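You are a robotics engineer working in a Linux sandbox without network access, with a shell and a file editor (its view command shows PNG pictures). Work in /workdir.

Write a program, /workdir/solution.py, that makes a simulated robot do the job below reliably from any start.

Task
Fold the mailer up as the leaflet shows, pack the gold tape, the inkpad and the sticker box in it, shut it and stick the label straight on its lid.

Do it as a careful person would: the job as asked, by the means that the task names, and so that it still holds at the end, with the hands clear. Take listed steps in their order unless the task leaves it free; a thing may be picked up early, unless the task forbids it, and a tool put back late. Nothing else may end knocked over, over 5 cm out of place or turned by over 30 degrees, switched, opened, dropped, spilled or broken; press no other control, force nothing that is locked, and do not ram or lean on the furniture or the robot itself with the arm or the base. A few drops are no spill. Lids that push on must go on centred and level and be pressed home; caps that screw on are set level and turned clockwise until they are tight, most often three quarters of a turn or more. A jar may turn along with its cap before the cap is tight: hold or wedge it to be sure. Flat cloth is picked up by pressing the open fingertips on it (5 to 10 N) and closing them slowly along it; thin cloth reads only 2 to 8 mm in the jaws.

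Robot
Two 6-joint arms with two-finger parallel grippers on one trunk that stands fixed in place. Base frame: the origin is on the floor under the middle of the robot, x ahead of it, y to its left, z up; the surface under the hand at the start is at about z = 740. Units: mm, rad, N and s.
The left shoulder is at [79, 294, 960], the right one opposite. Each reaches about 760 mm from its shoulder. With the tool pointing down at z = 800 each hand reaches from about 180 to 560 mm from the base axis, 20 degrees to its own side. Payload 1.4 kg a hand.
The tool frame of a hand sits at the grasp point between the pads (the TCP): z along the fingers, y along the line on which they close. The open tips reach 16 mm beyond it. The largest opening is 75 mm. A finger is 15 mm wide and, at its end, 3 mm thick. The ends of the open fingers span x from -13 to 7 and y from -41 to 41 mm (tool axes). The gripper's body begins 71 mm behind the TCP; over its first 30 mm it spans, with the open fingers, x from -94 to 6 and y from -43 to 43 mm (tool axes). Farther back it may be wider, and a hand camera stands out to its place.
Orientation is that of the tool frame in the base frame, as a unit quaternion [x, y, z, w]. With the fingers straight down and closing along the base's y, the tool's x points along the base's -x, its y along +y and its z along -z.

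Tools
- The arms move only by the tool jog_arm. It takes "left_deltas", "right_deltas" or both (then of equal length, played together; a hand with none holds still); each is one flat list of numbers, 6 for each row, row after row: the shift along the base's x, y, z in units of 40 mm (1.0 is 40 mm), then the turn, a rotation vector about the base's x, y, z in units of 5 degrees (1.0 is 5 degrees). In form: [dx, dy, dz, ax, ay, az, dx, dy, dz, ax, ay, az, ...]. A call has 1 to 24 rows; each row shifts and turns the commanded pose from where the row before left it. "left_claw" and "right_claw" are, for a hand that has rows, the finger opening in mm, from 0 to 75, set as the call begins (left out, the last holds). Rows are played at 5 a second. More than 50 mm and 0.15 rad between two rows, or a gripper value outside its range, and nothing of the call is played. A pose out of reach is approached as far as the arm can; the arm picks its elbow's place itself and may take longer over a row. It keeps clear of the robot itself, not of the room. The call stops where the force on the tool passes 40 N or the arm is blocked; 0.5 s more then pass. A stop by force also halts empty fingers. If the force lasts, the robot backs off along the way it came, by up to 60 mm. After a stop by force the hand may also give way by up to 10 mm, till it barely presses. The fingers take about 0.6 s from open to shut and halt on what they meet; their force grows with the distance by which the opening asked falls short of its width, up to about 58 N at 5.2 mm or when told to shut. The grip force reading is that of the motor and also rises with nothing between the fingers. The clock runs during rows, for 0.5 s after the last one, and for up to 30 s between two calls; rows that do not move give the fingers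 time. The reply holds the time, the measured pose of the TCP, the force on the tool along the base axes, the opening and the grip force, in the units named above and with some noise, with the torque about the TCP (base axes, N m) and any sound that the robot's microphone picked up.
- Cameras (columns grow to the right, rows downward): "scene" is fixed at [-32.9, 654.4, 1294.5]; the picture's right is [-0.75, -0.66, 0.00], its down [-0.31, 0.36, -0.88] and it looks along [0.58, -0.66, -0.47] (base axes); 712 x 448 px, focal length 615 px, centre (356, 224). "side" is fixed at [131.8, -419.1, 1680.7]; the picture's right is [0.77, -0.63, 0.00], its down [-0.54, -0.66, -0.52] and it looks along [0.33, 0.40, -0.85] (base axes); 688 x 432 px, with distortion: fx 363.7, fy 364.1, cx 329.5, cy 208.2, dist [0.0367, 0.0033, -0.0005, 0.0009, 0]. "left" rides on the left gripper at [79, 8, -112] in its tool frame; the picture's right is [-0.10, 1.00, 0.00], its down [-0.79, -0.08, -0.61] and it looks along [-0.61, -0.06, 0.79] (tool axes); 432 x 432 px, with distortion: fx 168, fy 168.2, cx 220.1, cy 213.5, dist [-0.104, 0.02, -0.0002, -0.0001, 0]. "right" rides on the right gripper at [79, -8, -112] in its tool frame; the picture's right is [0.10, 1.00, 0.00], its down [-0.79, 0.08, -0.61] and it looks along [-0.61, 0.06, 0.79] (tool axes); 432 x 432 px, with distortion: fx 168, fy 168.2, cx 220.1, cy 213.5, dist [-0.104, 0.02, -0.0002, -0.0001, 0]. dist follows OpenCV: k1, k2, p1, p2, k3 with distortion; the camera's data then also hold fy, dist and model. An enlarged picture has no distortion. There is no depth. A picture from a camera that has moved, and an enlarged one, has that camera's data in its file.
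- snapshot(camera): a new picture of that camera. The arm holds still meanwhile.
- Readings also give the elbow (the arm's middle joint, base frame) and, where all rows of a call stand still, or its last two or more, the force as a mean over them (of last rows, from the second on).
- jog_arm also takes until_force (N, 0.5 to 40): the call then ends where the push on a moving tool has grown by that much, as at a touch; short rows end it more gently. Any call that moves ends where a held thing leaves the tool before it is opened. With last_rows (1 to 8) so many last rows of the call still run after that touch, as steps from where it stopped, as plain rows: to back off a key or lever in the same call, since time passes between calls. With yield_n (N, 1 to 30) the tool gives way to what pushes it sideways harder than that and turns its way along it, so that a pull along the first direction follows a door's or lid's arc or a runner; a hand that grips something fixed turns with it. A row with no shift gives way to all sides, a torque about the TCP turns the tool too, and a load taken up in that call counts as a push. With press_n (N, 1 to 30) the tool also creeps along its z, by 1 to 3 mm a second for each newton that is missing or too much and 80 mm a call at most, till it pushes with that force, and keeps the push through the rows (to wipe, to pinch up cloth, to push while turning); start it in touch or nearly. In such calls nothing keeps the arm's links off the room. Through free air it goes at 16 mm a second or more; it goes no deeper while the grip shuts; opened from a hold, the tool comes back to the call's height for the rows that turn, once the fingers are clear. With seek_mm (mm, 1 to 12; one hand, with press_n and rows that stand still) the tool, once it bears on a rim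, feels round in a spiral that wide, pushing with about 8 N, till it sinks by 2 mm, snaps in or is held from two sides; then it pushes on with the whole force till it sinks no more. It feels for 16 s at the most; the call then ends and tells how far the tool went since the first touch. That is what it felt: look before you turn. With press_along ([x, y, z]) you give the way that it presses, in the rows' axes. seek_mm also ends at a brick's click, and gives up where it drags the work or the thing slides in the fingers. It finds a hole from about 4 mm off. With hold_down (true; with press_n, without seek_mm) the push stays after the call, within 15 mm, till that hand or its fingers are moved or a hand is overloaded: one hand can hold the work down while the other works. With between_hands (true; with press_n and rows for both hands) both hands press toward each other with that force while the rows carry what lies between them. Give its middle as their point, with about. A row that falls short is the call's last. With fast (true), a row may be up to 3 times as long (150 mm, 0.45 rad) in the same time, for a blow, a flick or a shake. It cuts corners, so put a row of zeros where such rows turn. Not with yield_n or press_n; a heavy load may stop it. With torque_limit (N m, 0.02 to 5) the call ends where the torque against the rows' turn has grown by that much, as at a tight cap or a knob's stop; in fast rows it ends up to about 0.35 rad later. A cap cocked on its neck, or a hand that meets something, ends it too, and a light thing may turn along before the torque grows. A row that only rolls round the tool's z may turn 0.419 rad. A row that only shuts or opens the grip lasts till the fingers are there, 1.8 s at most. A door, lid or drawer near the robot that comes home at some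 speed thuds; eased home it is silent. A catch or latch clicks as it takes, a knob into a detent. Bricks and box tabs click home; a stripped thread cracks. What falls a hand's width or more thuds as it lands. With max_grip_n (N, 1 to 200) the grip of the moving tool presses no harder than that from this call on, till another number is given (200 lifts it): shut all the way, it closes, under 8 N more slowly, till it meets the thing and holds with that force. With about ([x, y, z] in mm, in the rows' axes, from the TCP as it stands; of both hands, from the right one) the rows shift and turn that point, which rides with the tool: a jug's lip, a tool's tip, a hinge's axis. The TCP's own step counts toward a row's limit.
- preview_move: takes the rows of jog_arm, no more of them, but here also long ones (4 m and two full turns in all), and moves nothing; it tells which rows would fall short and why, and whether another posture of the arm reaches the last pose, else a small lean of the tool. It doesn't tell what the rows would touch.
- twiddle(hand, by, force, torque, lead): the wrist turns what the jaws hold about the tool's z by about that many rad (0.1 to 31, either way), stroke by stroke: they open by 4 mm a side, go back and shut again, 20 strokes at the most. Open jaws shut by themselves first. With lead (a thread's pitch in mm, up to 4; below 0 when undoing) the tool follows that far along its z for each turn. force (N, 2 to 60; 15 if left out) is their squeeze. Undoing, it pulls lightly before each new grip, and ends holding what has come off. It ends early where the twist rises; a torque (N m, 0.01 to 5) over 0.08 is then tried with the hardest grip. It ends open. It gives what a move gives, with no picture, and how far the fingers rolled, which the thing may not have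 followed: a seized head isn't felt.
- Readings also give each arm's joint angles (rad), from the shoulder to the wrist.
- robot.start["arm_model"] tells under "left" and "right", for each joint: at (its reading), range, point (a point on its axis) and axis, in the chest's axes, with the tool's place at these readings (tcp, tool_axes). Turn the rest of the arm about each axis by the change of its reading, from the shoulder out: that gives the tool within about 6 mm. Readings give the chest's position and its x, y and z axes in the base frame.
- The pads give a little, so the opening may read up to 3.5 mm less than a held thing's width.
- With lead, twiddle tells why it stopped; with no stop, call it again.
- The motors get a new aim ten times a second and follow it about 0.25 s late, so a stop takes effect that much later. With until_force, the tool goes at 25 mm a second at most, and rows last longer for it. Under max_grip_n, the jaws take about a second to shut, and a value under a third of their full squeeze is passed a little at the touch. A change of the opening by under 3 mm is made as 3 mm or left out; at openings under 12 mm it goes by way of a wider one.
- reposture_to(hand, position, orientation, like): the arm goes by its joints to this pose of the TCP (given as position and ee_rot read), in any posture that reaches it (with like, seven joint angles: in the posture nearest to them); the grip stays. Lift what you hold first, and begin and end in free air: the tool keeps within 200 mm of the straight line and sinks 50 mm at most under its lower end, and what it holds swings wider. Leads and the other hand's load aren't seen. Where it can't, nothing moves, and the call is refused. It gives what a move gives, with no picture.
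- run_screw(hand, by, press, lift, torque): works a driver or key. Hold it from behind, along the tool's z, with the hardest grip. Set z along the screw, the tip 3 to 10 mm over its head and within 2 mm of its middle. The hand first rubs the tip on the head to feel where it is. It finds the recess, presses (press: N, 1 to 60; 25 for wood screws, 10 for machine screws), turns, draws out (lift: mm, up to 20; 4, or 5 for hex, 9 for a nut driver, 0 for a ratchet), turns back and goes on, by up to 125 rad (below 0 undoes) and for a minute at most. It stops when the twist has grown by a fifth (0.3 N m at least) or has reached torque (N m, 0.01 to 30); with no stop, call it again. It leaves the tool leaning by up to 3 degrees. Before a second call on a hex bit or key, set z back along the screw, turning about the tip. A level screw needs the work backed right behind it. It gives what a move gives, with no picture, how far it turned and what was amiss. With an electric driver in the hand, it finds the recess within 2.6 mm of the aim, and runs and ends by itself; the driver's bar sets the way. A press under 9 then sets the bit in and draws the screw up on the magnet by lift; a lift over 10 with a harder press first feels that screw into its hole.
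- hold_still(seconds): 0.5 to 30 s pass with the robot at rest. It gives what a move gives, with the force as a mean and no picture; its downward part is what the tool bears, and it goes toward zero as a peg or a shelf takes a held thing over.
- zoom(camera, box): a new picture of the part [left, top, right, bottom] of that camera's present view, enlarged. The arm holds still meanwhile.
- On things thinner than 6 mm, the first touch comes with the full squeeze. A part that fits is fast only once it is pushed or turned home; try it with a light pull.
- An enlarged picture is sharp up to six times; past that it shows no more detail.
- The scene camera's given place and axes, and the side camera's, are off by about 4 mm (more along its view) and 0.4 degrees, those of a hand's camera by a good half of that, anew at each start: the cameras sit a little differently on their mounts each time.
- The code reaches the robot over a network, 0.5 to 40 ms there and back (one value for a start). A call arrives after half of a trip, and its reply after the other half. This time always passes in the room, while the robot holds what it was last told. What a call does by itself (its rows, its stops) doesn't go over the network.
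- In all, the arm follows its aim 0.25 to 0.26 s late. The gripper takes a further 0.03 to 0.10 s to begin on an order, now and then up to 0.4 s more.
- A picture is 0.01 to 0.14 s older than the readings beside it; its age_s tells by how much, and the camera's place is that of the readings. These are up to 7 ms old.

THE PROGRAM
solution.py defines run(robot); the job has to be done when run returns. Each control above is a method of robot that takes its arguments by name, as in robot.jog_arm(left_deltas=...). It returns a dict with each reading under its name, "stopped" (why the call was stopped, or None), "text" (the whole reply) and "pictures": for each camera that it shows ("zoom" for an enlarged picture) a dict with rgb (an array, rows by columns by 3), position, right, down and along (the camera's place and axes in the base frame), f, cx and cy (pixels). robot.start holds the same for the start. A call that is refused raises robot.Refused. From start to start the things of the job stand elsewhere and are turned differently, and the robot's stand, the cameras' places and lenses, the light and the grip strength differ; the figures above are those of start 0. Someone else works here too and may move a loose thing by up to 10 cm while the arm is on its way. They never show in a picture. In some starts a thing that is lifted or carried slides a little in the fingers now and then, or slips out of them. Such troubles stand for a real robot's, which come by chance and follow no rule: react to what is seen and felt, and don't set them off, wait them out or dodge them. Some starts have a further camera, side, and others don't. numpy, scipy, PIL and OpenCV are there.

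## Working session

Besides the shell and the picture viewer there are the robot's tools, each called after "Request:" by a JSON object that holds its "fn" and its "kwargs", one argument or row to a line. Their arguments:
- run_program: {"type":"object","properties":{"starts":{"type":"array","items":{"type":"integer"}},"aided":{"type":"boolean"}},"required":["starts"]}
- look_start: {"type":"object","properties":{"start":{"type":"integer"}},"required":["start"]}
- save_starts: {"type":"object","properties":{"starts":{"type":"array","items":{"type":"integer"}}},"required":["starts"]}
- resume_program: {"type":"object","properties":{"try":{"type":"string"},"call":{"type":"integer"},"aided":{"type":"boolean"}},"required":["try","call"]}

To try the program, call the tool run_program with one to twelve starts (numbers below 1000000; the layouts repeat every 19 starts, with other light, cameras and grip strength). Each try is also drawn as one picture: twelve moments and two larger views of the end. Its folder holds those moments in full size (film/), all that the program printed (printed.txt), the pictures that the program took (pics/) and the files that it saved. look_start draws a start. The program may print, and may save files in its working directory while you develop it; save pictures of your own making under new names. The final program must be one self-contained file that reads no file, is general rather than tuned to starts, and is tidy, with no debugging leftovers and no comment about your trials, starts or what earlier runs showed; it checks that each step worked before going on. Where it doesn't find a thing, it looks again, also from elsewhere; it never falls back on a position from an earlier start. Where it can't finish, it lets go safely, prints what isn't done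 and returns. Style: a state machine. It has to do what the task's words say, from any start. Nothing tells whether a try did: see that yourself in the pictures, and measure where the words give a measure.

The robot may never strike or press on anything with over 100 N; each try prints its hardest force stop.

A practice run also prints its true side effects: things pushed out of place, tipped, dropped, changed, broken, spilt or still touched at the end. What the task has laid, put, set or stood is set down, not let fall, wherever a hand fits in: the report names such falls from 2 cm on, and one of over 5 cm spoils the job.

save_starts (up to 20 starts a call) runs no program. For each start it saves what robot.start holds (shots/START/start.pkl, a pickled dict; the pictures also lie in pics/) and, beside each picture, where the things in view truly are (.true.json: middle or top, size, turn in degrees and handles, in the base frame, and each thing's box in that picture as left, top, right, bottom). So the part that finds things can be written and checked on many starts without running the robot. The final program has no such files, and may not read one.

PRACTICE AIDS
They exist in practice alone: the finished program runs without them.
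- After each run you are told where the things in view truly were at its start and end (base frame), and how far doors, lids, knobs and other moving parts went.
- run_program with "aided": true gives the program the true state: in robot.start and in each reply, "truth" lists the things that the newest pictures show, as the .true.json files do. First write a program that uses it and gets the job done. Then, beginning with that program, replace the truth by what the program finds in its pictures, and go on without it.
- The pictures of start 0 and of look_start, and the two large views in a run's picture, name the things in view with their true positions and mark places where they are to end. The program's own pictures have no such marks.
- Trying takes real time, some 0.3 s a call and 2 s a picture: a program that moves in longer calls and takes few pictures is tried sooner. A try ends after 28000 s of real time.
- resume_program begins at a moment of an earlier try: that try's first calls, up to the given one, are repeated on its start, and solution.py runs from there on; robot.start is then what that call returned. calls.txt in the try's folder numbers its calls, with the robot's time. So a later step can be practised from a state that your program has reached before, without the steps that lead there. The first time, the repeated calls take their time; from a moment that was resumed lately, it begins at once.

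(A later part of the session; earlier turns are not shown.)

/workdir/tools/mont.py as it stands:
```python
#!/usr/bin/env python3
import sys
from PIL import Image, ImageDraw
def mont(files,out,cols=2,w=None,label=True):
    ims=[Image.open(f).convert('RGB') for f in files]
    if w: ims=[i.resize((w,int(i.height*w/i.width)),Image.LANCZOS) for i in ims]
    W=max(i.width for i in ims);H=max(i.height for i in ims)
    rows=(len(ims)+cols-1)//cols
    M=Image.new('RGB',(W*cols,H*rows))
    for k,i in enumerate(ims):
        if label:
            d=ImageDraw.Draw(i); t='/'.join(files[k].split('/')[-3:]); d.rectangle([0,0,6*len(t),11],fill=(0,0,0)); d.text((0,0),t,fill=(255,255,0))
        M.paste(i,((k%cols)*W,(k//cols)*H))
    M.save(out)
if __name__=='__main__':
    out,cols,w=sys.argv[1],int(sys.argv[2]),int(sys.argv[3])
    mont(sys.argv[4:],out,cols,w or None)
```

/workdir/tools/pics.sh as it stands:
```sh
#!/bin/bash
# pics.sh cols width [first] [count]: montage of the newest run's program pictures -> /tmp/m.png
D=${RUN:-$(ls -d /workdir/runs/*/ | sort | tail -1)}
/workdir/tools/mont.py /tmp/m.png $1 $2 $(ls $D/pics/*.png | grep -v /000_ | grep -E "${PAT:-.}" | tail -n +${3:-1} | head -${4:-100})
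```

Request:
{"fn": "resume_program", "kwargs": {
  "try": "086_start3",
  "call": 402,
  "aided": true
}}

```text
start 3: the program ran to its end; ended at 657 s after 26 calls; force stops 0; side effects: swap label is still touched; picture: runs/087_start3/film.png
truly, at the start (base frame, mm): mailer middle [411.0, 23.0, 753.0], turned -89.0 degrees; gold tape middle [512.0, 368.0, 760.0], turned -58.0 degrees; mailer inside top [415.0, 23.0, 755.0], turned -89.0 degrees; inkpad middle [635.0, 299.0, 760.0], turned -61.0 degrees; sticker box middle [556.0, 181.0, 760.0], turned 89.0 degrees; label middle [520.0, -266.0, 827.0], turned -89.0 degrees; mailer right front ear middle [337.0, -88.0, 753.0], turned to -0.0 degrees (shut 90.0, open 0.0); mailer front wall middle [334.0, 21.0, 753.0], turned to 0.0 degrees (shut 90.0, open 0.0); mailer right outer wall middle [413.0, -94.0, 753.0], turned to 0.0 degrees (shut 90.0, open 0.0); mailer right wall top middle [413.0, -123.0, 753.0], turned to -0.0 degrees (shut 90.0, open 0.0); mailer right inner wall middle [414.0, -151.0, 753.0], turned to -0.0 degrees (shut 90.0, open 0.0); mailer left front ear middle [334.0, 131.0, 753.0], turned to -0.0 degrees (shut 90.0, open 0.0); mailer right back ear middle [488.0, -86.0, 753.0], turned to 0.0 degrees (shut 90.0, open 0.0); mailer back wall middle [488.0, 24.0, 753.0], turned to -0.0 degrees (shut 90.0, open 0.0); blue project board middle [484.0, 24.0, 746.0], turned -89.0 degrees; mailer left outer wall middle [409.0, 139.0, 753.0], turned to 0.0 degrees (shut 90.0, open 0.0)
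truly, at the end (base frame, mm): mailer middle [409.0, 25.0, 753.0], turned -93.0 degrees; gold tape middle [512.0, 368.0, 760.0], turned -58.0 degrees; inkpad middle [635.0, 299.0, 760.0], turned -61.0 degrees; sticker box middle [556.0, 181.0, 760.0], turned 89.0 degrees; label middle [410.0, 27.0, 804.0], turned -93.0 degrees; mailer lid middle [410.0, 24.0, 802.0], turned to 91.4 degrees (shut 90.0, open 0.0); mailer back wall middle [460.0, 22.0, 779.0], turned to 91.3 degrees (shut 90.0, open 0.0); mailer tuck flap middle [360.0, 27.0, 778.0], turned to 88.1 degrees (shut 90.0, open 0.0); mailer front wall middle [357.0, 27.0, 779.0], turned to 89.2 degrees (shut 90.0, open 0.0); mailer right lid wing middle [405.0, -55.0, 784.0], turned to 90.6 degrees (shut 90.0, open 0.0); mailer right wall top middle [404.0, -63.0, 804.0], turned to 91.4 degrees (shut 90.0, open 0.0); mailer right inner wall middle [405.0, -59.0, 780.0], turned to 87.8 degrees (shut 90.0, open 0.0); mailer left lid wing middle [414.0, 104.0, 784.0], turned to 88.8 degrees (shut 90.0, open 0.0); mailer left wall top middle [414.0, 112.0, 805.0], turned to 85.1 degrees (shut 90.0, open 0.0); mailer right outer wall middle [404.0, -66.0, 779.0], turned to 89.4 degrees (shut 90.0, open 0.0); mailer right front ear middle [375.0, -61.0, 778.0], turned to 89.4 degrees (shut 90.0, open 0.0)
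truly, parts that move: mailer right front ear turns from 90 (shut) to 0 (open) degrees: -0 at the start, -0 to 89.4 on the way, 89.4 at the end; mailer front wall turns from 90 (shut) to 0 (open) degrees: 0 at the start, 0 to 89.3 on the way, 89.2 at the end; mailer right outer wall turns from 90 (shut) to 0 (open) degrees: 0 at the start, 0 to 89.4 on the way, 89.4 at the end; mailer right wall top turns from 90 (shut) to 0 (open) degrees: -0 at the start, -0 to 91.4 on the way, 91.4 at the end; mailer right inner wall turns from 90 (shut) to 0 (open) degrees: -0 at the start, -0 to 87.8 on the way, 87.8 at the end; mailer left front ear turns from 90 (shut) to 0 (open) degrees: -0 at the start, -0 to -0 on the way, -0 at the end; mailer right back ear turns from 90 (shut) to 0 (open) degrees: 0 at the start, 0 to 0 on the way, 0 at the end; mailer back wall turns from 90 (shut) to 0 (open) degrees: -0 at the start, -0 to 91.3 on the way, 91.3 at the end
#406 saw 0.83  LT=85(75) LI=94(84) RT=91(106) at [410,24,-3] err [-0.5,0.8,-0.2]
     r [-14,38,82] miss [-0,1,-0] F [1,0,2] w 0.0
#414 hover [411,25,824,-94,808,839] [397.7,62.8,834.3]
     r [-17,39,57] miss [1,2,0] F [-1,-1,2] w 0.0
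#417 laid [410,27,808,-93,803,813] [394.3,64.3,808.9]
     l [2,-7,52] miss [-1,-2,-0] F [2,-3,8] w 0.0
#421 dabbed [410,27,807,-93,802,812] [393.5,65.4,808.8]
     r [-16,39,59] miss [-1,2,-3] F [-1,0,-1] w 12.0
#424 open [410,27,806,-93,802,810] [395.5,64.2,810.8]
     r [-45,39,61] miss [-0,2,-4] F [1,2,-2] w 12.0
#427 out [410,27,804,-93,802,806] [366.4,65.6,813]
   ! 428 right hand out of reach, approached as far as the arm can: row 6 (row 6: the arm would meet the other arm; short by 11.0 mm and 0.017 rad)
<run_path>.Trouble: a move was stopped: out of reach [('experiment', 2199), ('stick_label', 2027), ('stand_by', 1267), ('reach', 1253), ('travel', 1181), ('play', 412), ('send', 356)]
```

```bash
cd /workdir; PAT=zoom tools/pics.sh 6 320 2
```

```text
(no output)
```

View /tmp/m.png

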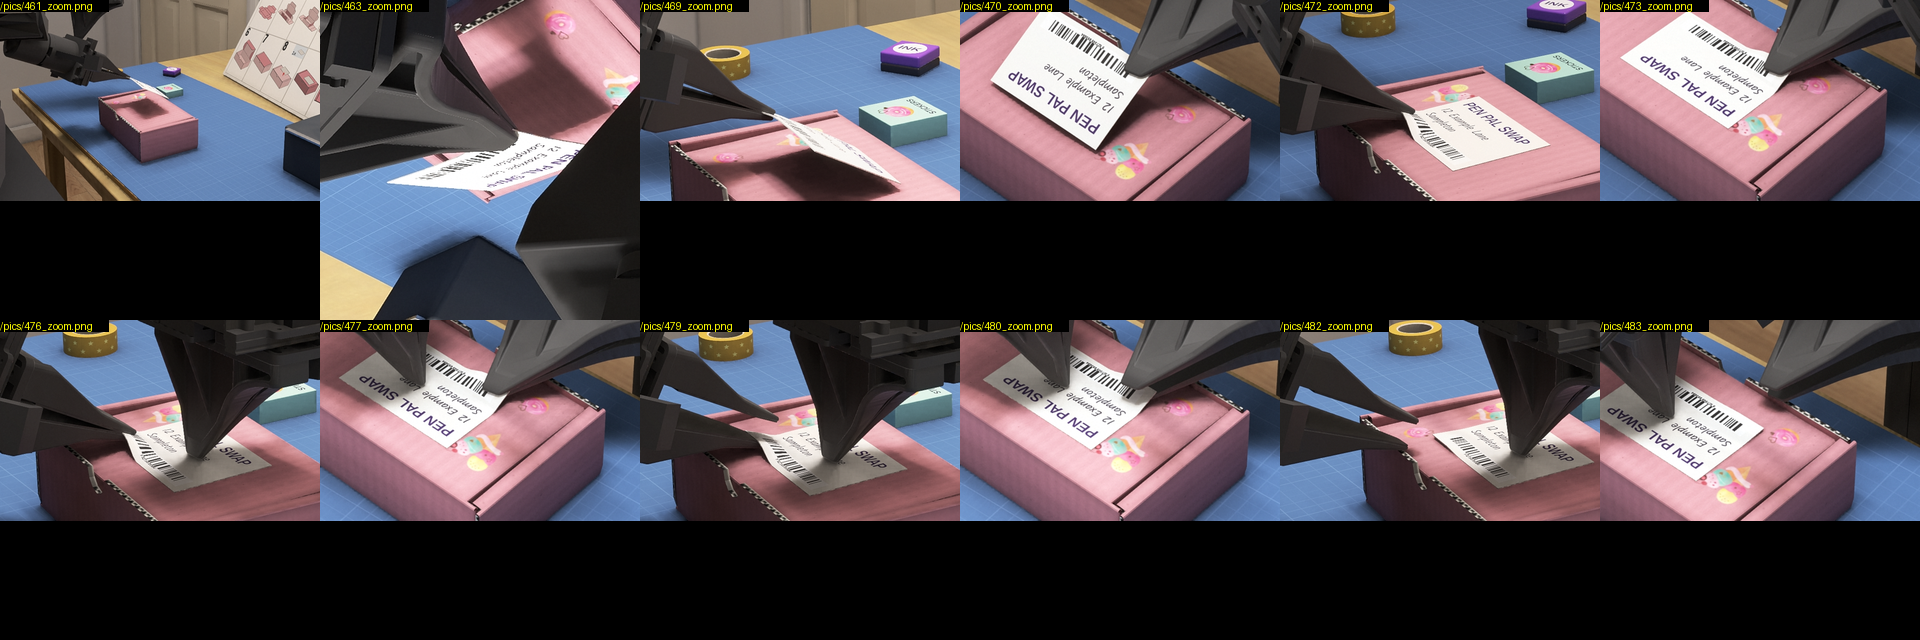

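Request:
{"fn": "save_starts", "kwargs": {
  "starts": [19,20,21,22,23,24,25,26,27,28,29,30,31,32,33,34,35,36,37,38]
}}

```text
shots/19: start.pkl, pics/000_scene.true.json, pics/000_right.true.json, pics/000_left.true.json, pics/000_side.true.json
shots/20: start.pkl, pics/000_scene.true.json, pics/000_right.true.json, pics/000_left.true.json, pics/000_side.true.json
shots/21: start.pkl, pics/000_scene.true.json, pics/000_right.true.json, pics/000_left.true.json, pics/000_side.true.json
shots/22: start.pkl, pics/000_scene.true.json, pics/000_right.true.json, pics/000_left.true.json, pics/000_side.true.json
shots/23: start.pkl, pics/000_scene.true.json, pics/000_right.true.json, pics/000_left.true.json, pics/000_side.true.json
shots/24: start.pkl, pics/000_scene.true.json, pics/000_right.true.json, pics/000_left.true.json, pics/000_side.true.json
shots/25: start.pkl, pics/000_scene.true.json, pics/000_right.true.json, pics/000_left.true.json, pics/000_side.true.json
shots/26: start.pkl, pics/000_scene.true.json, pics/000_right.true.json, pics/000_left.true.json, pics/000_side.true.json
shots/27: start.pkl, pics/000_scene.true.json, pics/000_right.true.json, pics/000_left.true.json, pics/000_side.true.json
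shots/28: start.pkl, pics/000_scene.true.json, pics/000_right.true.json, pics/000_left.true.json, pics/000_side.true.json
shots/29: start.pkl, pics/000_scene.true.json, pics/000_right.true.json, pics/000_left.true.json, pics/000_side.true.json
shots/30: start.pkl, pics/000_scene.true.json, pics/000_right.true.json, pics/000_left.true.json, pics/000_side.true.json
shots/31: start.pkl, pics/000_scene.true.json, pics/000_right.true.json, pics/000_left.true.json, pics/000_side.true.json
shots/32: start.pkl, pics/000_scene.true.json, pics/000_right.true.json, pics/000_left.true.json, pics/000_side.true.json
shots/33: start.pkl, pics/000_scene.true.json, pics/000_right.true.json, pics/000_left.true.json, pics/000_side.true.json
shots/34: start.pkl, pics/000_scene.true.json, pics/000_right.true.json, pics/000_left.true.json, pics/000_side.true.json
shots/35: start.pkl, pics/000_scene.true.json, pics/000_right.true.json, pics/000_left.true.json, pics/000_side.true.json
shots/36: start.pkl, pics/000_scene.true.json, pics/000_right.true.json, pics/000_left.true.json, pics/000_side.true.json
shots/37: start.pkl, pics/000_scene.true.json, pics/000_right.true.json, pics/000_left.true.json, pics/000_side.true.json
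shots/38: start.pkl, pics/000_scene.true.json, pics/000_right.true.json, pics/000_left.true.json, pics/000_side.true.json
```

```bash
cd /workdir; ls; wc -l src/*.py exp/*.py tools/*; cat src/a_base.py src/b_arm.py
```

```text
exp
pics
runs
shots
solution.py
src
start0
tools
   146 src/a_base.py
   328 src/b_arm.py
   106 src/c_card.py
   336 src/d_sight.py
    67 src/dev.py
   269 src/e_room.py
   230 src/f_skill.py
   322 src/g_job.py
   296 src/h_finish.py
    15 exp/an1.py
    13 exp/an10.py
    27 exp/an2.py
    27 exp/an3.py
    21 exp/an4.py
    49 exp/an5.py
     8 exp/an6.py
    26 exp/an7.py
    11 exp/an8.py
     9 exp/an9.py
    28 exp/cal.py
    91 exp/common.py
     5 exp/e1.py
     3 exp/e2.py
    11 exp/e3.py
    17 exp/fing.py
    29 exp/kin.py
     1 exp/prim.py
    26 exp/rect.py
    60 exp/vis0.py
     7 tools/build.py
    32 tools/dry.py
    11 tools/ed.py
    17 tools/env.py
    18 tools/geo.py
     3 tools/last.sh
    12 tools/lay.py
     9 tools/lay2.py
    17 tools/mont.py
    16 tools/ov.py
     4 tools/pics.sh
    20 tools/stance.py
  2743 total
import re
from collections import namedtuple
from contextlib import contextmanager, suppress
from functools import lru_cache
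from itertools import groupby

import cv2
import numpy as np
from scipy.spatial import ConvexHull
from scipy.spatial.transform import Rotation

X, Y, Z = np.eye(3)
DEG = np.pi / 180


class Trouble(Exception):
    """A step did not work out."""


# ---------------------------------------------------------------- geometry

def vec(*values):
    return np.array(values, float)


def unit(v):
    v = np.asarray(v, float)
    return v / (np.linalg.norm(v, axis=-1, keepdims=True) + 1e-12)


def cross(a, b):
    a, b = np.asarray(a), np.asarray(b)
    return a[..., [1, 2, 0]] * b[..., [2, 0, 1]] - a[..., [2, 0, 1]] * b[..., [1, 2, 0]]


def turn(v):
    """Rotation matrix of a rotation vector."""
    angle = np.sqrt(v[0] ** 2 + v[1] ** 2 + v[2] ** 2)
    if angle < 1e-12:
        return np.eye(3)
    x, y, z = v[0] / angle, v[1] / angle, v[2] / angle
    k = np.array([[0, -z, y], [z, 0, -x], [-y, x, 0]])
    return np.eye(3) + np.sin(angle) * k + (1 - np.cos(angle)) * (k @ k)


def turn_of(m):
    """Rotation vector of a rotation matrix."""
    v = vec(m[2, 1] - m[1, 2], m[0, 2] - m[2, 0], m[1, 0] - m[0, 1]) / 2
    sine, cosine = np.linalg.norm(v), (m[0, 0] + m[1, 1] + m[2, 2] - 1) / 2
    if cosine < -0.9:
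        return Rotation.from_matrix(m[:3, :3]).as_rotvec()
    return v * (np.arctan2(sine, cosine) / sine if sine > 1e-9 else 1.0)


def frame(place=(0, 0, 0), axes=None):
    t = np.eye(4)
    t[:3, 3] = place
    if axes is not None:
        t[:3, :3] = axes
    return t


def inverse(t):
    return frame(-t[:3, :3].T @ t[:3, 3], t[:3, :3].T)


def carry(t, points):
    return np.asarray(points, float) @ t[:3, :3].T + t[:3, 3]


def about(point, v):
    """The motion that turns by the rotation vector v round a point."""
    m = turn(v)
    return frame(point - m @ point, m)


def nudge(six):
    """A small motion given as a shift in mm and a turn in mrad."""
    return frame(six[:3], turn(six[3:] / 1000))


def shifted(t, by):
    return frame(t[:3, 3] + by, t[:3, :3])


def blend(a, b, share):
    spin = turn_of(b[:3, :3] @ a[:3, :3].T)
    return frame(a[:3, 3] + share * (b[:3, 3] - a[:3, 3]), turn(share * spin) @ a[:3, :3])


def gap(a, b):
    """Distance and angle between two frames."""
    return np.linalg.norm(b[:3, 3] - a[:3, 3]), np.linalg.norm(turn_of(b[:3, :3] @ a[:3, :3].T))


def wrapped(angle, period=2 * np.pi):
    return (angle + period / 2) % period - period / 2


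def heading(t):
    return np.arctan2(t[1, 0], t[0, 0])


def twist_columns(t, at):
    """How a point and the axes with it move per mm and mrad of a nudge of frame t."""
    axes = t[:3, :3]
    out = np.zeros((6, 6))
    out[:3, :3] = axes
    out[:3, 3:] = cross(axes.T, at - t[:3, 3]).T / 1000
    out[3:, 3:] = axes / 1000
    return out


class Belief:
    """One Gaussian estimate of all that the pictures calibrate, kept in named blocks."""

    def __init__(self):
        self.mean, self.cov, self.blocks = np.zeros(0), np.zeros((0, 0)), {}

    def __getitem__(self, name):
        return self.mean[self.blocks[name]]

    def reset(self, name, mean, spread):
        mean = np.atleast_1d(np.array(mean, float))
        if name not in self.blocks:
            self.blocks[name] = slice(len(self.mean), len(self.mean) + len(mean))
            self.mean = np.pad(self.mean, (0, len(mean)))
            self.cov = np.pad(self.cov, (0, len(mean)))
        block = self.blocks[name]
        self.mean[block] = mean
        self.cov[block, :] = self.cov[:, block] = 0
        self.loosen(name, spread)

    def loosen(self, name, spread):
        block = self.blocks[name]
        self.cov[block, block] += np.diag(np.ones(block.stop - block.start) * np.square(spread))

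    def learn(self, slopes, misses, noise):
        """Takes in measurements that differ from the estimate by misses."""
        shared = self.cov @ slopes.T
        gain = shared @ np.linalg.inv(slopes @ shared + np.eye(len(misses)) * np.square(noise))
        self.mean = self.mean + gain @ misses
        self.cov = self.cov - (gain @ shared.T + shared @ gain.T) / 2

    def spread(self, name):
        return np.sqrt(np.diag(self.cov)[self.blocks[name]])


# ---------------------------------------------------------------- the robot

TIP = 16.0                      # hand frames in this program sit at the fingertips
JOINTS = [0, 1, 3, 4, 5, 6]
MID_POSTURE = vec(0.6, 0.7, 1.3, 0.8, 1.57, 0.4)
STIFFNESS = vec(80, 80, 80, 10, 10, 10)         # N m per rad
DOWN = np.diag([-1.0, 1.0, -1.0])


def hull(*levels):
    """Planes and corners of a convex solid made of rectangles (z, x0, x1, y0, y1)."""
    corners = vec(*[(x, y, z) for z, x0, x1, y0, y1 in levels for x in (x0, x1) for y in (y0, y1)])
    return np.unique(ConvexHull(corners).equations.round(6), axis=0), corners


FINGER = [hull((0, -6.5, 6, 0, 2.2), (-28, -33, 6.5, 0, 7.5)),
          hull((-28, -33, 6.5, 0, 7.5), (-54, -60, 6.5, 0, 18)),
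          hull((-54, -60, 6.5, 0, 18), (-71, -94, 6.5, 0, 24), (-87, -94, 6.5, 0, 24))]
BODY = [hull((-85, -94, 6, -43, 43), (-112, -94, 6, -43, 43)),
        hull((-112, -96, -12, -33, 33), (-215, -78, -12, -33, 33)),
        hull((-106, 64, 104, -24, 24), (-150, 64, 104, -24, 24)),
        hull((-128, -12, 70, -14, 14), (-148, -12, 70, -14, 14))]


class Arm:
    """Kinematics of one arm, its errors as calibrated so far, and what it was last told."""

    def __init__(self, name, start, belief):
        model = start["arm_model"][name]
        chest = frame(start["chest position"], Rotation.from_matrix(np.transpose(start["chest axes"])).as_matrix())
< truncated lines 276-290 >
...what the hand carries, as solids in its frame
        self.adrift = False                                     # the robot's own aim is not known exactly
        belief.reset(name + " zero", [0, 5, 2, 0, 0, 0], [6, 10, 10, 47, 28, 28])
        belief.reset(name + " gain", np.zeros(6), [1.5, 1.5, 3, 5, 2.5, 1.5])
        belief.reset(name + " sag", [0, 0.64, 0.25, 7.5, 13, 0], [0.01, 0.3, 0.5, 2.7, 2, 0.01])
        belief.reset(name + " play", [3, 1.45, 0.5, 1.05, 1.2, 1.1], [0.4, 0.4, 0.1, 0.2, 0.1, 0.1])
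        belief.reset(name + " foot", [0, 0, -2, 0, -17, 0], [25, 25, 25, 3, 8, 4])
        belief.reset(name + " lens", np.zeros(6), [2, 2, 2.6, 4, 4, 4])
        home = self.solve(frame([340, self.points[0, 1], 840], DOWN), self.zero)
        tcp = carry(self.linkage(home + self.error(home, 0))[0], -TIP * Z)
        belief.learn(self.sway(home, np.zeros(6), tcp)[:3], self.chain(home)[0][:3, 3] - tcp, 1.8)

    def chain(self, q):
        """The TCP frame, joint axes and joint points as the robot itself reckons them."""
        t, axes, points = np.eye(4), np.empty((6, 3)), np.empty((6, 3))
        for i in range(6):
            axes[i], points[i] = t[:3, :3] @ self.axes[i], t[:3, :3] @ self.points[i] + t[:3, 3]
            t = t @ about(self.points[i], self.axes[i] * (q[i] - self.zero[i]))
        return t @ self.tool, axes, points

    def load(self, q):
        """Rough torque of the arm's own weight on each joint."""
        t, axes, points = self.chain(q)
        centres = vec(points[0], points[1:3].mean(0), points[2:4].mean(0), points[3], points[5],
                      carry(t, [-35, 0, -90]))
        weights = vec(0, 15, 10, 4.5, 4, 7)[:, None]
        moments = np.cumsum((centres * weights)[::-1], 0)[::-1] - points * np.cumsum(weights[::-1], 0)[::-1]
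        return (cross(moments, -Z) * axes).sum(1) / 1000

    def error(self, q, way):
        b, n = self.belief, self.name
        return (b[n + " zero"] + b[n + " gain"] * (q - MID_POSTURE) + b[n + " sag"] * self.load(q)
                - b[n + " play"] * way) / 1000

    def linkage(self, angles):
        """Fingertip frame, axes and points for the angles that the links truly have."""
        foot = frame(self.points[0]) @ nudge(self.belief[self.name + " foot"]) @ frame(-self.points[0])
        t, axes, points = self.chain(angles)
        return foot @ t @ frame(TIP * Z), axes @ foot[:3, :3].T, carry(foot, points)

    def sway(self, q, way, point):
        """How a point riding on the hand shifts and turns with each number of the belief."""
        blocks, out = self.belief.blocks, np.zeros((6, len(self.belief.mean)))
        _, axes, points = self.linkage(q + self.error(q, way))
        joints = np.vstack([cross(axes, point - points).T, axes.T]) / 1000
        for block, factor in (("zero", 1), ("gain", q - MID_POSTURE), ("sag", self.load(q)), ("play", -way)):
            out[:, blocks[self.name + " " + block]] = joints * factor
        out[:, blocks[self.name + " foot"]] = twist_columns(frame(self.points[0]), point)
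        return out

    def hand(self):
        """Where the fingertips truly are."""
        return self.linkage(self.q + self.error(self.q, self.way))[0]

    def goal(self):
        """Where the fingertips were last told to be."""
        return self.linkage(self.aim + self.error(self.aim, 0))[0]

    def solve(self, target, seed=None):
        """Joint readings that bring the fingertips to a frame, or None."""
        if seed is None:
            wrist = carry(target, [-44, 0, -185]) - self.points[0]
            swing = -self.side * np.arctan2(wrist[1], wrist[0])
            seed = vec(swing, 0.6, 1.4, 0.8, 1.57, wrapped(self.side * turn_of(target[:3, :3] @ DOWN)[2] + swing))
        angles = seed + self.error(seed, 0)
        for _ in range(14):
            t, axes, points = self.linkage(angles)
            miss = np.r_[target[:3, 3] - t[:3, 3], 200 * turn_of(target[:3, :3] @ t[:3, :3].T)]
            if abs(miss).max() < 0.03:
                q = angles - self.error(angles - self.error(angles, 0), 0)
                return q if self.room(q) > 0.04 else None
            j = np.vstack([cross(axes, t[:3, 3] - points).T, 200 * axes.T])
            step = np.linalg.solve(j.T @ j + 4 * np.eye(6), j.T @ miss)
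            angles = angles + step * min(1, 0.5 / abs(step).max())
            angles = np.clip(angles, self.limits[:, 0] - 0.1, self.limits[:, 1] + 0.1)
        return None

    def room(self, q):
        """How far the nearest joint is from its end."""
        return min((q - self.limits[:, 0]).min(), (self.limits[:, 1] - q).min())

    @staticmethod
    def solids(t, width):
        """The hand's convex parts at frame t, each as (frame, planes, corners)."""
        parts = [(t, *solid) for solid in BODY]
        for side in (1, -1):
            finger = t @ frame(side * width / 2 * Y, np.diag([1.0, side, 1.0]))
            parts += [(finger, *solid) for solid in FINGER]
        return parts

    def read(self, reply):
        q = vec(*reply[self.name + "_joint angles"])[JOINTS]
        moved = abs(q - self.q) > 0.003
        pushed = abs(self.sent - q) > 0.4 * self.drag.mean(0)
        self.way = np.where(moved, np.sign(np.where(pushed, self.sent - q, q - self.q)), self.way)
        self.q, self.width = q, reply[self.name + "_grip_width"]
        self.force = vec(*reply.get(self.name + "_mean force", reply[self.name + "_wrist_force"]))

    def lead(self, way):
        """The extra command that overcomes each joint's friction."""
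        return np.where(way > 0, self.drag[1], self.drag[0]) * way

    def levers(self, q):
        t, axes, points = self.chain(q)
        return cross(axes, carry(t, TIP * Z) - points)

    def strain(self, q, push):
        """The extra command that makes the fingertips push with a force."""
        return self.levers(q) @ push / 1000 / STIFFNESS if push.any() else np.zeros(6)

    def force_for(self, shift):
        """The force that the soft joints build up over a shift of the fingertips."""
        levers = self.levers(self.aim)
        return np.linalg.solve(levers.T @ (levers / STIFFNESS[:, None]) / 1000, shift)


def camera_frame(picture):
    axes = np.transpose([picture["right"], picture["down"], picture["along"]])
    return frame(picture["position"], Rotation.from_matrix(axes).as_matrix())


class Rig:
    """Moves the fingertips of one or both arms along paths given in the true base frame."""

    def __init__(self, robot, belief):
        self.robot, self.belief = robot, belief
        self.left, self.right = (Arm(name, robot.start, belief) for name in ("left", "right"))
        self.arms, self.clicks = (self.left, self.right), 0

    def other(self, arm):
        return self.right if arm is self.left else self.left

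    def send(self, orders, claws=None, **options):
        """Plays rows of joint commands, given per arm."""
        claws = claws or {}
        count = max(len(rows) for rows in orders.values())
        tracks = {arm: [arm.sent, *np.clip([*rows, *[rows[-1]] * (count - len(rows))], *(arm.limits + [0.03, -0.03]).T)]
                  for arm, rows in orders.items()}
        steps = {arm: [] for arm in tracks}
        for k in range(count):
            gaps = [gap(arm.chain(t[k])[0], arm.chain(t[k + 1])[0]) for arm, t in tracks.items()]
            pieces = int(max(max(d / 47, a / 0.142) for d, a in gaps)) + 1
            for arm, t in tracks.items():
                steps[arm] += [t[k] + (t[k + 1] - t[k]) * (i + 1) / pieces for i in range(pieces)]
        call = dict(options)
        for arm, rows in steps.items():
            deltas, before = [], arm.chain(arm.sent)[0]
            for q in rows[:24]:
                after = arm.chain(q)[0]
                deltas += list((after[:3, 3] - before[:3, 3]) / 40)
                deltas += list(turn_of(after[:3, :3] @ before[:3, :3].T) / (5 * DEG))
                before, arm.sent = after, q
            call[arm.name + "_deltas"] = [float(d) for d in deltas]
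            if claws.get(arm, arm.claw) != arm.claw:
                call[arm.name + "_claw"] = arm.claw = float(claws[arm])
        reply, played = self.hear(self.robot.jog_arm(**call)), 24
        if reply["stopped"] or "out of reach" in reply["text"]:
            steps = {arm: steps.get(arm, [arm.sent]) for arm in self.arms}
            for arm in self.arms:
                arm.sent, arm.adrift = arm.q.copy(), True
            if "left the tool" not in reply["text"]:             # card that gives way in the jaws reads like that, too
                for arm in self.arms:
                    arm.aim, arm.push, arm.lean = arm.q.copy(), np.zeros(3), np.zeros(6)
                raise Trouble("a move was stopped: %s" % (reply["stopped"] or "out of reach"))
            row = re.search(r"row (\d+)", reply["stopped"])
            played = int(row.group(1)) if row else 24
            self.send({arm: rows[min(played, len(rows)) - 1:] for arm, rows in steps.items()})
        elif len(rows) > played:
            self.send({arm: rows[played:] for arm, rows in steps.items()})

    def anchor(self, arm):
        """In free air, gives the robot an aim anew after it has lost it by a stop."""
        t = arm.chain(arm.sent)[0]
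        with suppress(self.robot.Refused):
            self.hear(self.robot.reposture_to(hand=arm.name, position=t[:3, 3].tolist(), like=np.insert(arm.sent, 2, 0).tolist(),
                                              orientation=Rotation.from_matrix(t[:3, :3]).as_quat().tolist()))
            arm.adrift = False

    def hear(self, reply):
        for arm in self.arms:
            arm.read(reply)
        self.clicks += "click" in reply["text"]
        return reply

    def trace(self, paths, speed, ease=True):
        """Joint readings, row by row, along straight lines through each arm's frames."""
        rows = {arm: [arm.aim] for arm in paths}
        before = {arm: arm.goal() for arm in paths}
        for k in range(max(len(path) for path in paths.values())):
            after = {arm: path[min(k, len(path) - 1)] for arm, path in paths.items()}
            gaps = [gap(before[arm], after[arm]) for arm in paths]
            count = int(max(max(d / (speed / 5), a / min(0.13, speed / 600)) for d, a in gaps) + 0.99) or 1
            for arm in paths:
                for i in range(count):
                    q = arm.solve(blend(before[arm], after[arm], (i + 1) / count), rows[arm][-1])
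                    if q is None:
                        raise Trouble("the %s hand cannot reach %s" % (arm.name, after[arm][:3, 3].round()))
                    rows[arm].append(q)
            before = after
        step = max(max(d, 150 * a) for d, a in gaps) / count
        while ease and step > 3.5:
            step *= 0.4
            for qs in rows.values():
                qs.insert(-1, 0.4 * qs[-2] + 0.6 * qs[-1])
        return rows

    def play(self, rows, claws=None, rest=0, pushes=None, **options):
        """Runs joint rows with the lead that friction and play call for, easing into the given pushes."""
        orders = {}
        for arm, qs in rows.items():
            orders[arm], push = [], np.asarray((pushes or {}).get(arm, arm.push), float)
            push = np.linspace(arm.push, push, len(qs)) if push.ndim == 1 else push
            for k in range(1, len(qs)):
                arm.lean = np.clip(arm.lean + (qs[k] - qs[k - 1]) / 0.0005, -1, 1)
                slack = arm.lean * self.belief[arm.name + " play"] / 1000
                strain = arm.strain(qs[k], push[k])
                orders[arm].append(qs[k] + arm.lead(arm.lean) + slack + strain)
            orders[arm] += orders[arm][-1:] * rest
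            arm.aim, arm.push = qs[-1], push[-1]
        self.send(orders, claws, **options)

    def move(self, arm, *path, speed=120, claw=None, rest=0, push=None, **options):
        self.play(self.trace({arm: path}, speed), None if claw is None else {arm: claw}, rest,
                  None if push is None else {arm: push}, **options)

    def glide(self, arm, steps, speed=50, claw=None, rest=0, **options):
        """Goes through pairs of a frame and the push to exert there, without a halt."""
        rows, pushes, start = [arm.aim], [arm.push], arm.aim
        for target, push in steps:
            part = self.trace({arm: [target]}, speed, False)[arm][1:]
            pushes += list(np.linspace(pushes[-1], push, len(part) + 1)[1:])
            rows += part
            arm.aim = rows[-1]
        arm.aim = start
        self.play({arm: rows}, None if claw is None else {arm: claw}, rest, {arm: np.array(pushes)}, **options)

    def move_both(self, paths, speed=120, claws=None, rest=0, pushes=None):
        self.play(self.trace(paths, speed), claws, rest, pushes)

    def press(self, arm, push, rows=3, rest=0):
        """Changes the push of fingertips that already touch something."""
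        arm.lean = np.zeros(6)
        self.play({arm: [arm.aim] * (rows + 1)}, None, rest, {arm: push})

    def strive(self, arm, limit, within=1.5, tries=4):
        """Pushes harder, up to a limit, till the fingertips are where they were told to be."""
        for _ in range(tries):
            miss = arm.goal()[:3, 3] - arm.hand()[:3, 3]
            if np.linalg.norm(miss) < within:
                return True
            push = arm.push + arm.force_for(miss)
            self.play({arm: [arm.aim] * 3}, None, 1, {arm: push * min(1, limit / np.linalg.norm(push))})
        return False

    def grip(self, arm, width, rows=3, **options):
        self.send({arm: [arm.sent] * rows}, {arm: width}, **options)

    def learn_drag(self, arm):
        """After a move through free air, notes how far each joint has stayed behind."""
        lag = arm.sent - arm.q
        for j in np.flatnonzero(abs(arm.lean) == 1):
            up = int(arm.lean[j] > 0)
            seen = np.clip(lag[j] if up else -lag[j], 0.6 * arm.drag[up, j], 1.8 * arm.drag[up, j])
            arm.drag[up, j] += 0.2 * (seen - arm.drag[up, j])

    def settle(self, *arms, within=0.8, tries=4):
        """In free air, creeps on till the fingertips are where they were told to be."""
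        for _ in range(tries):
            orders = {}
            for arm in arms:
                distance, angle = gap(arm.hand(), arm.goal())
                if distance < within and angle < 0.02:
                    continue
                miss = arm.aim - arm.q + arm.way * self.belief[arm.name + " play"] / 1000
                way = np.sign(miss)
                onward = way * (arm.sent - arm.q) > 0.5 * arm.drag.mean(0)
                order = np.where(onward, arm.sent + miss, arm.q + miss + 0.85 * arm.lead(way))
                order = np.clip(order, arm.aim - 1.5 * arm.drag[0] - 0.004, arm.aim + 1.5 * arm.drag[1] + 0.004)
                orders[arm] = [np.where(abs(miss) > 0.0008, order, arm.sent)] * 2
            if not orders:
                return
            self.send(orders)
```

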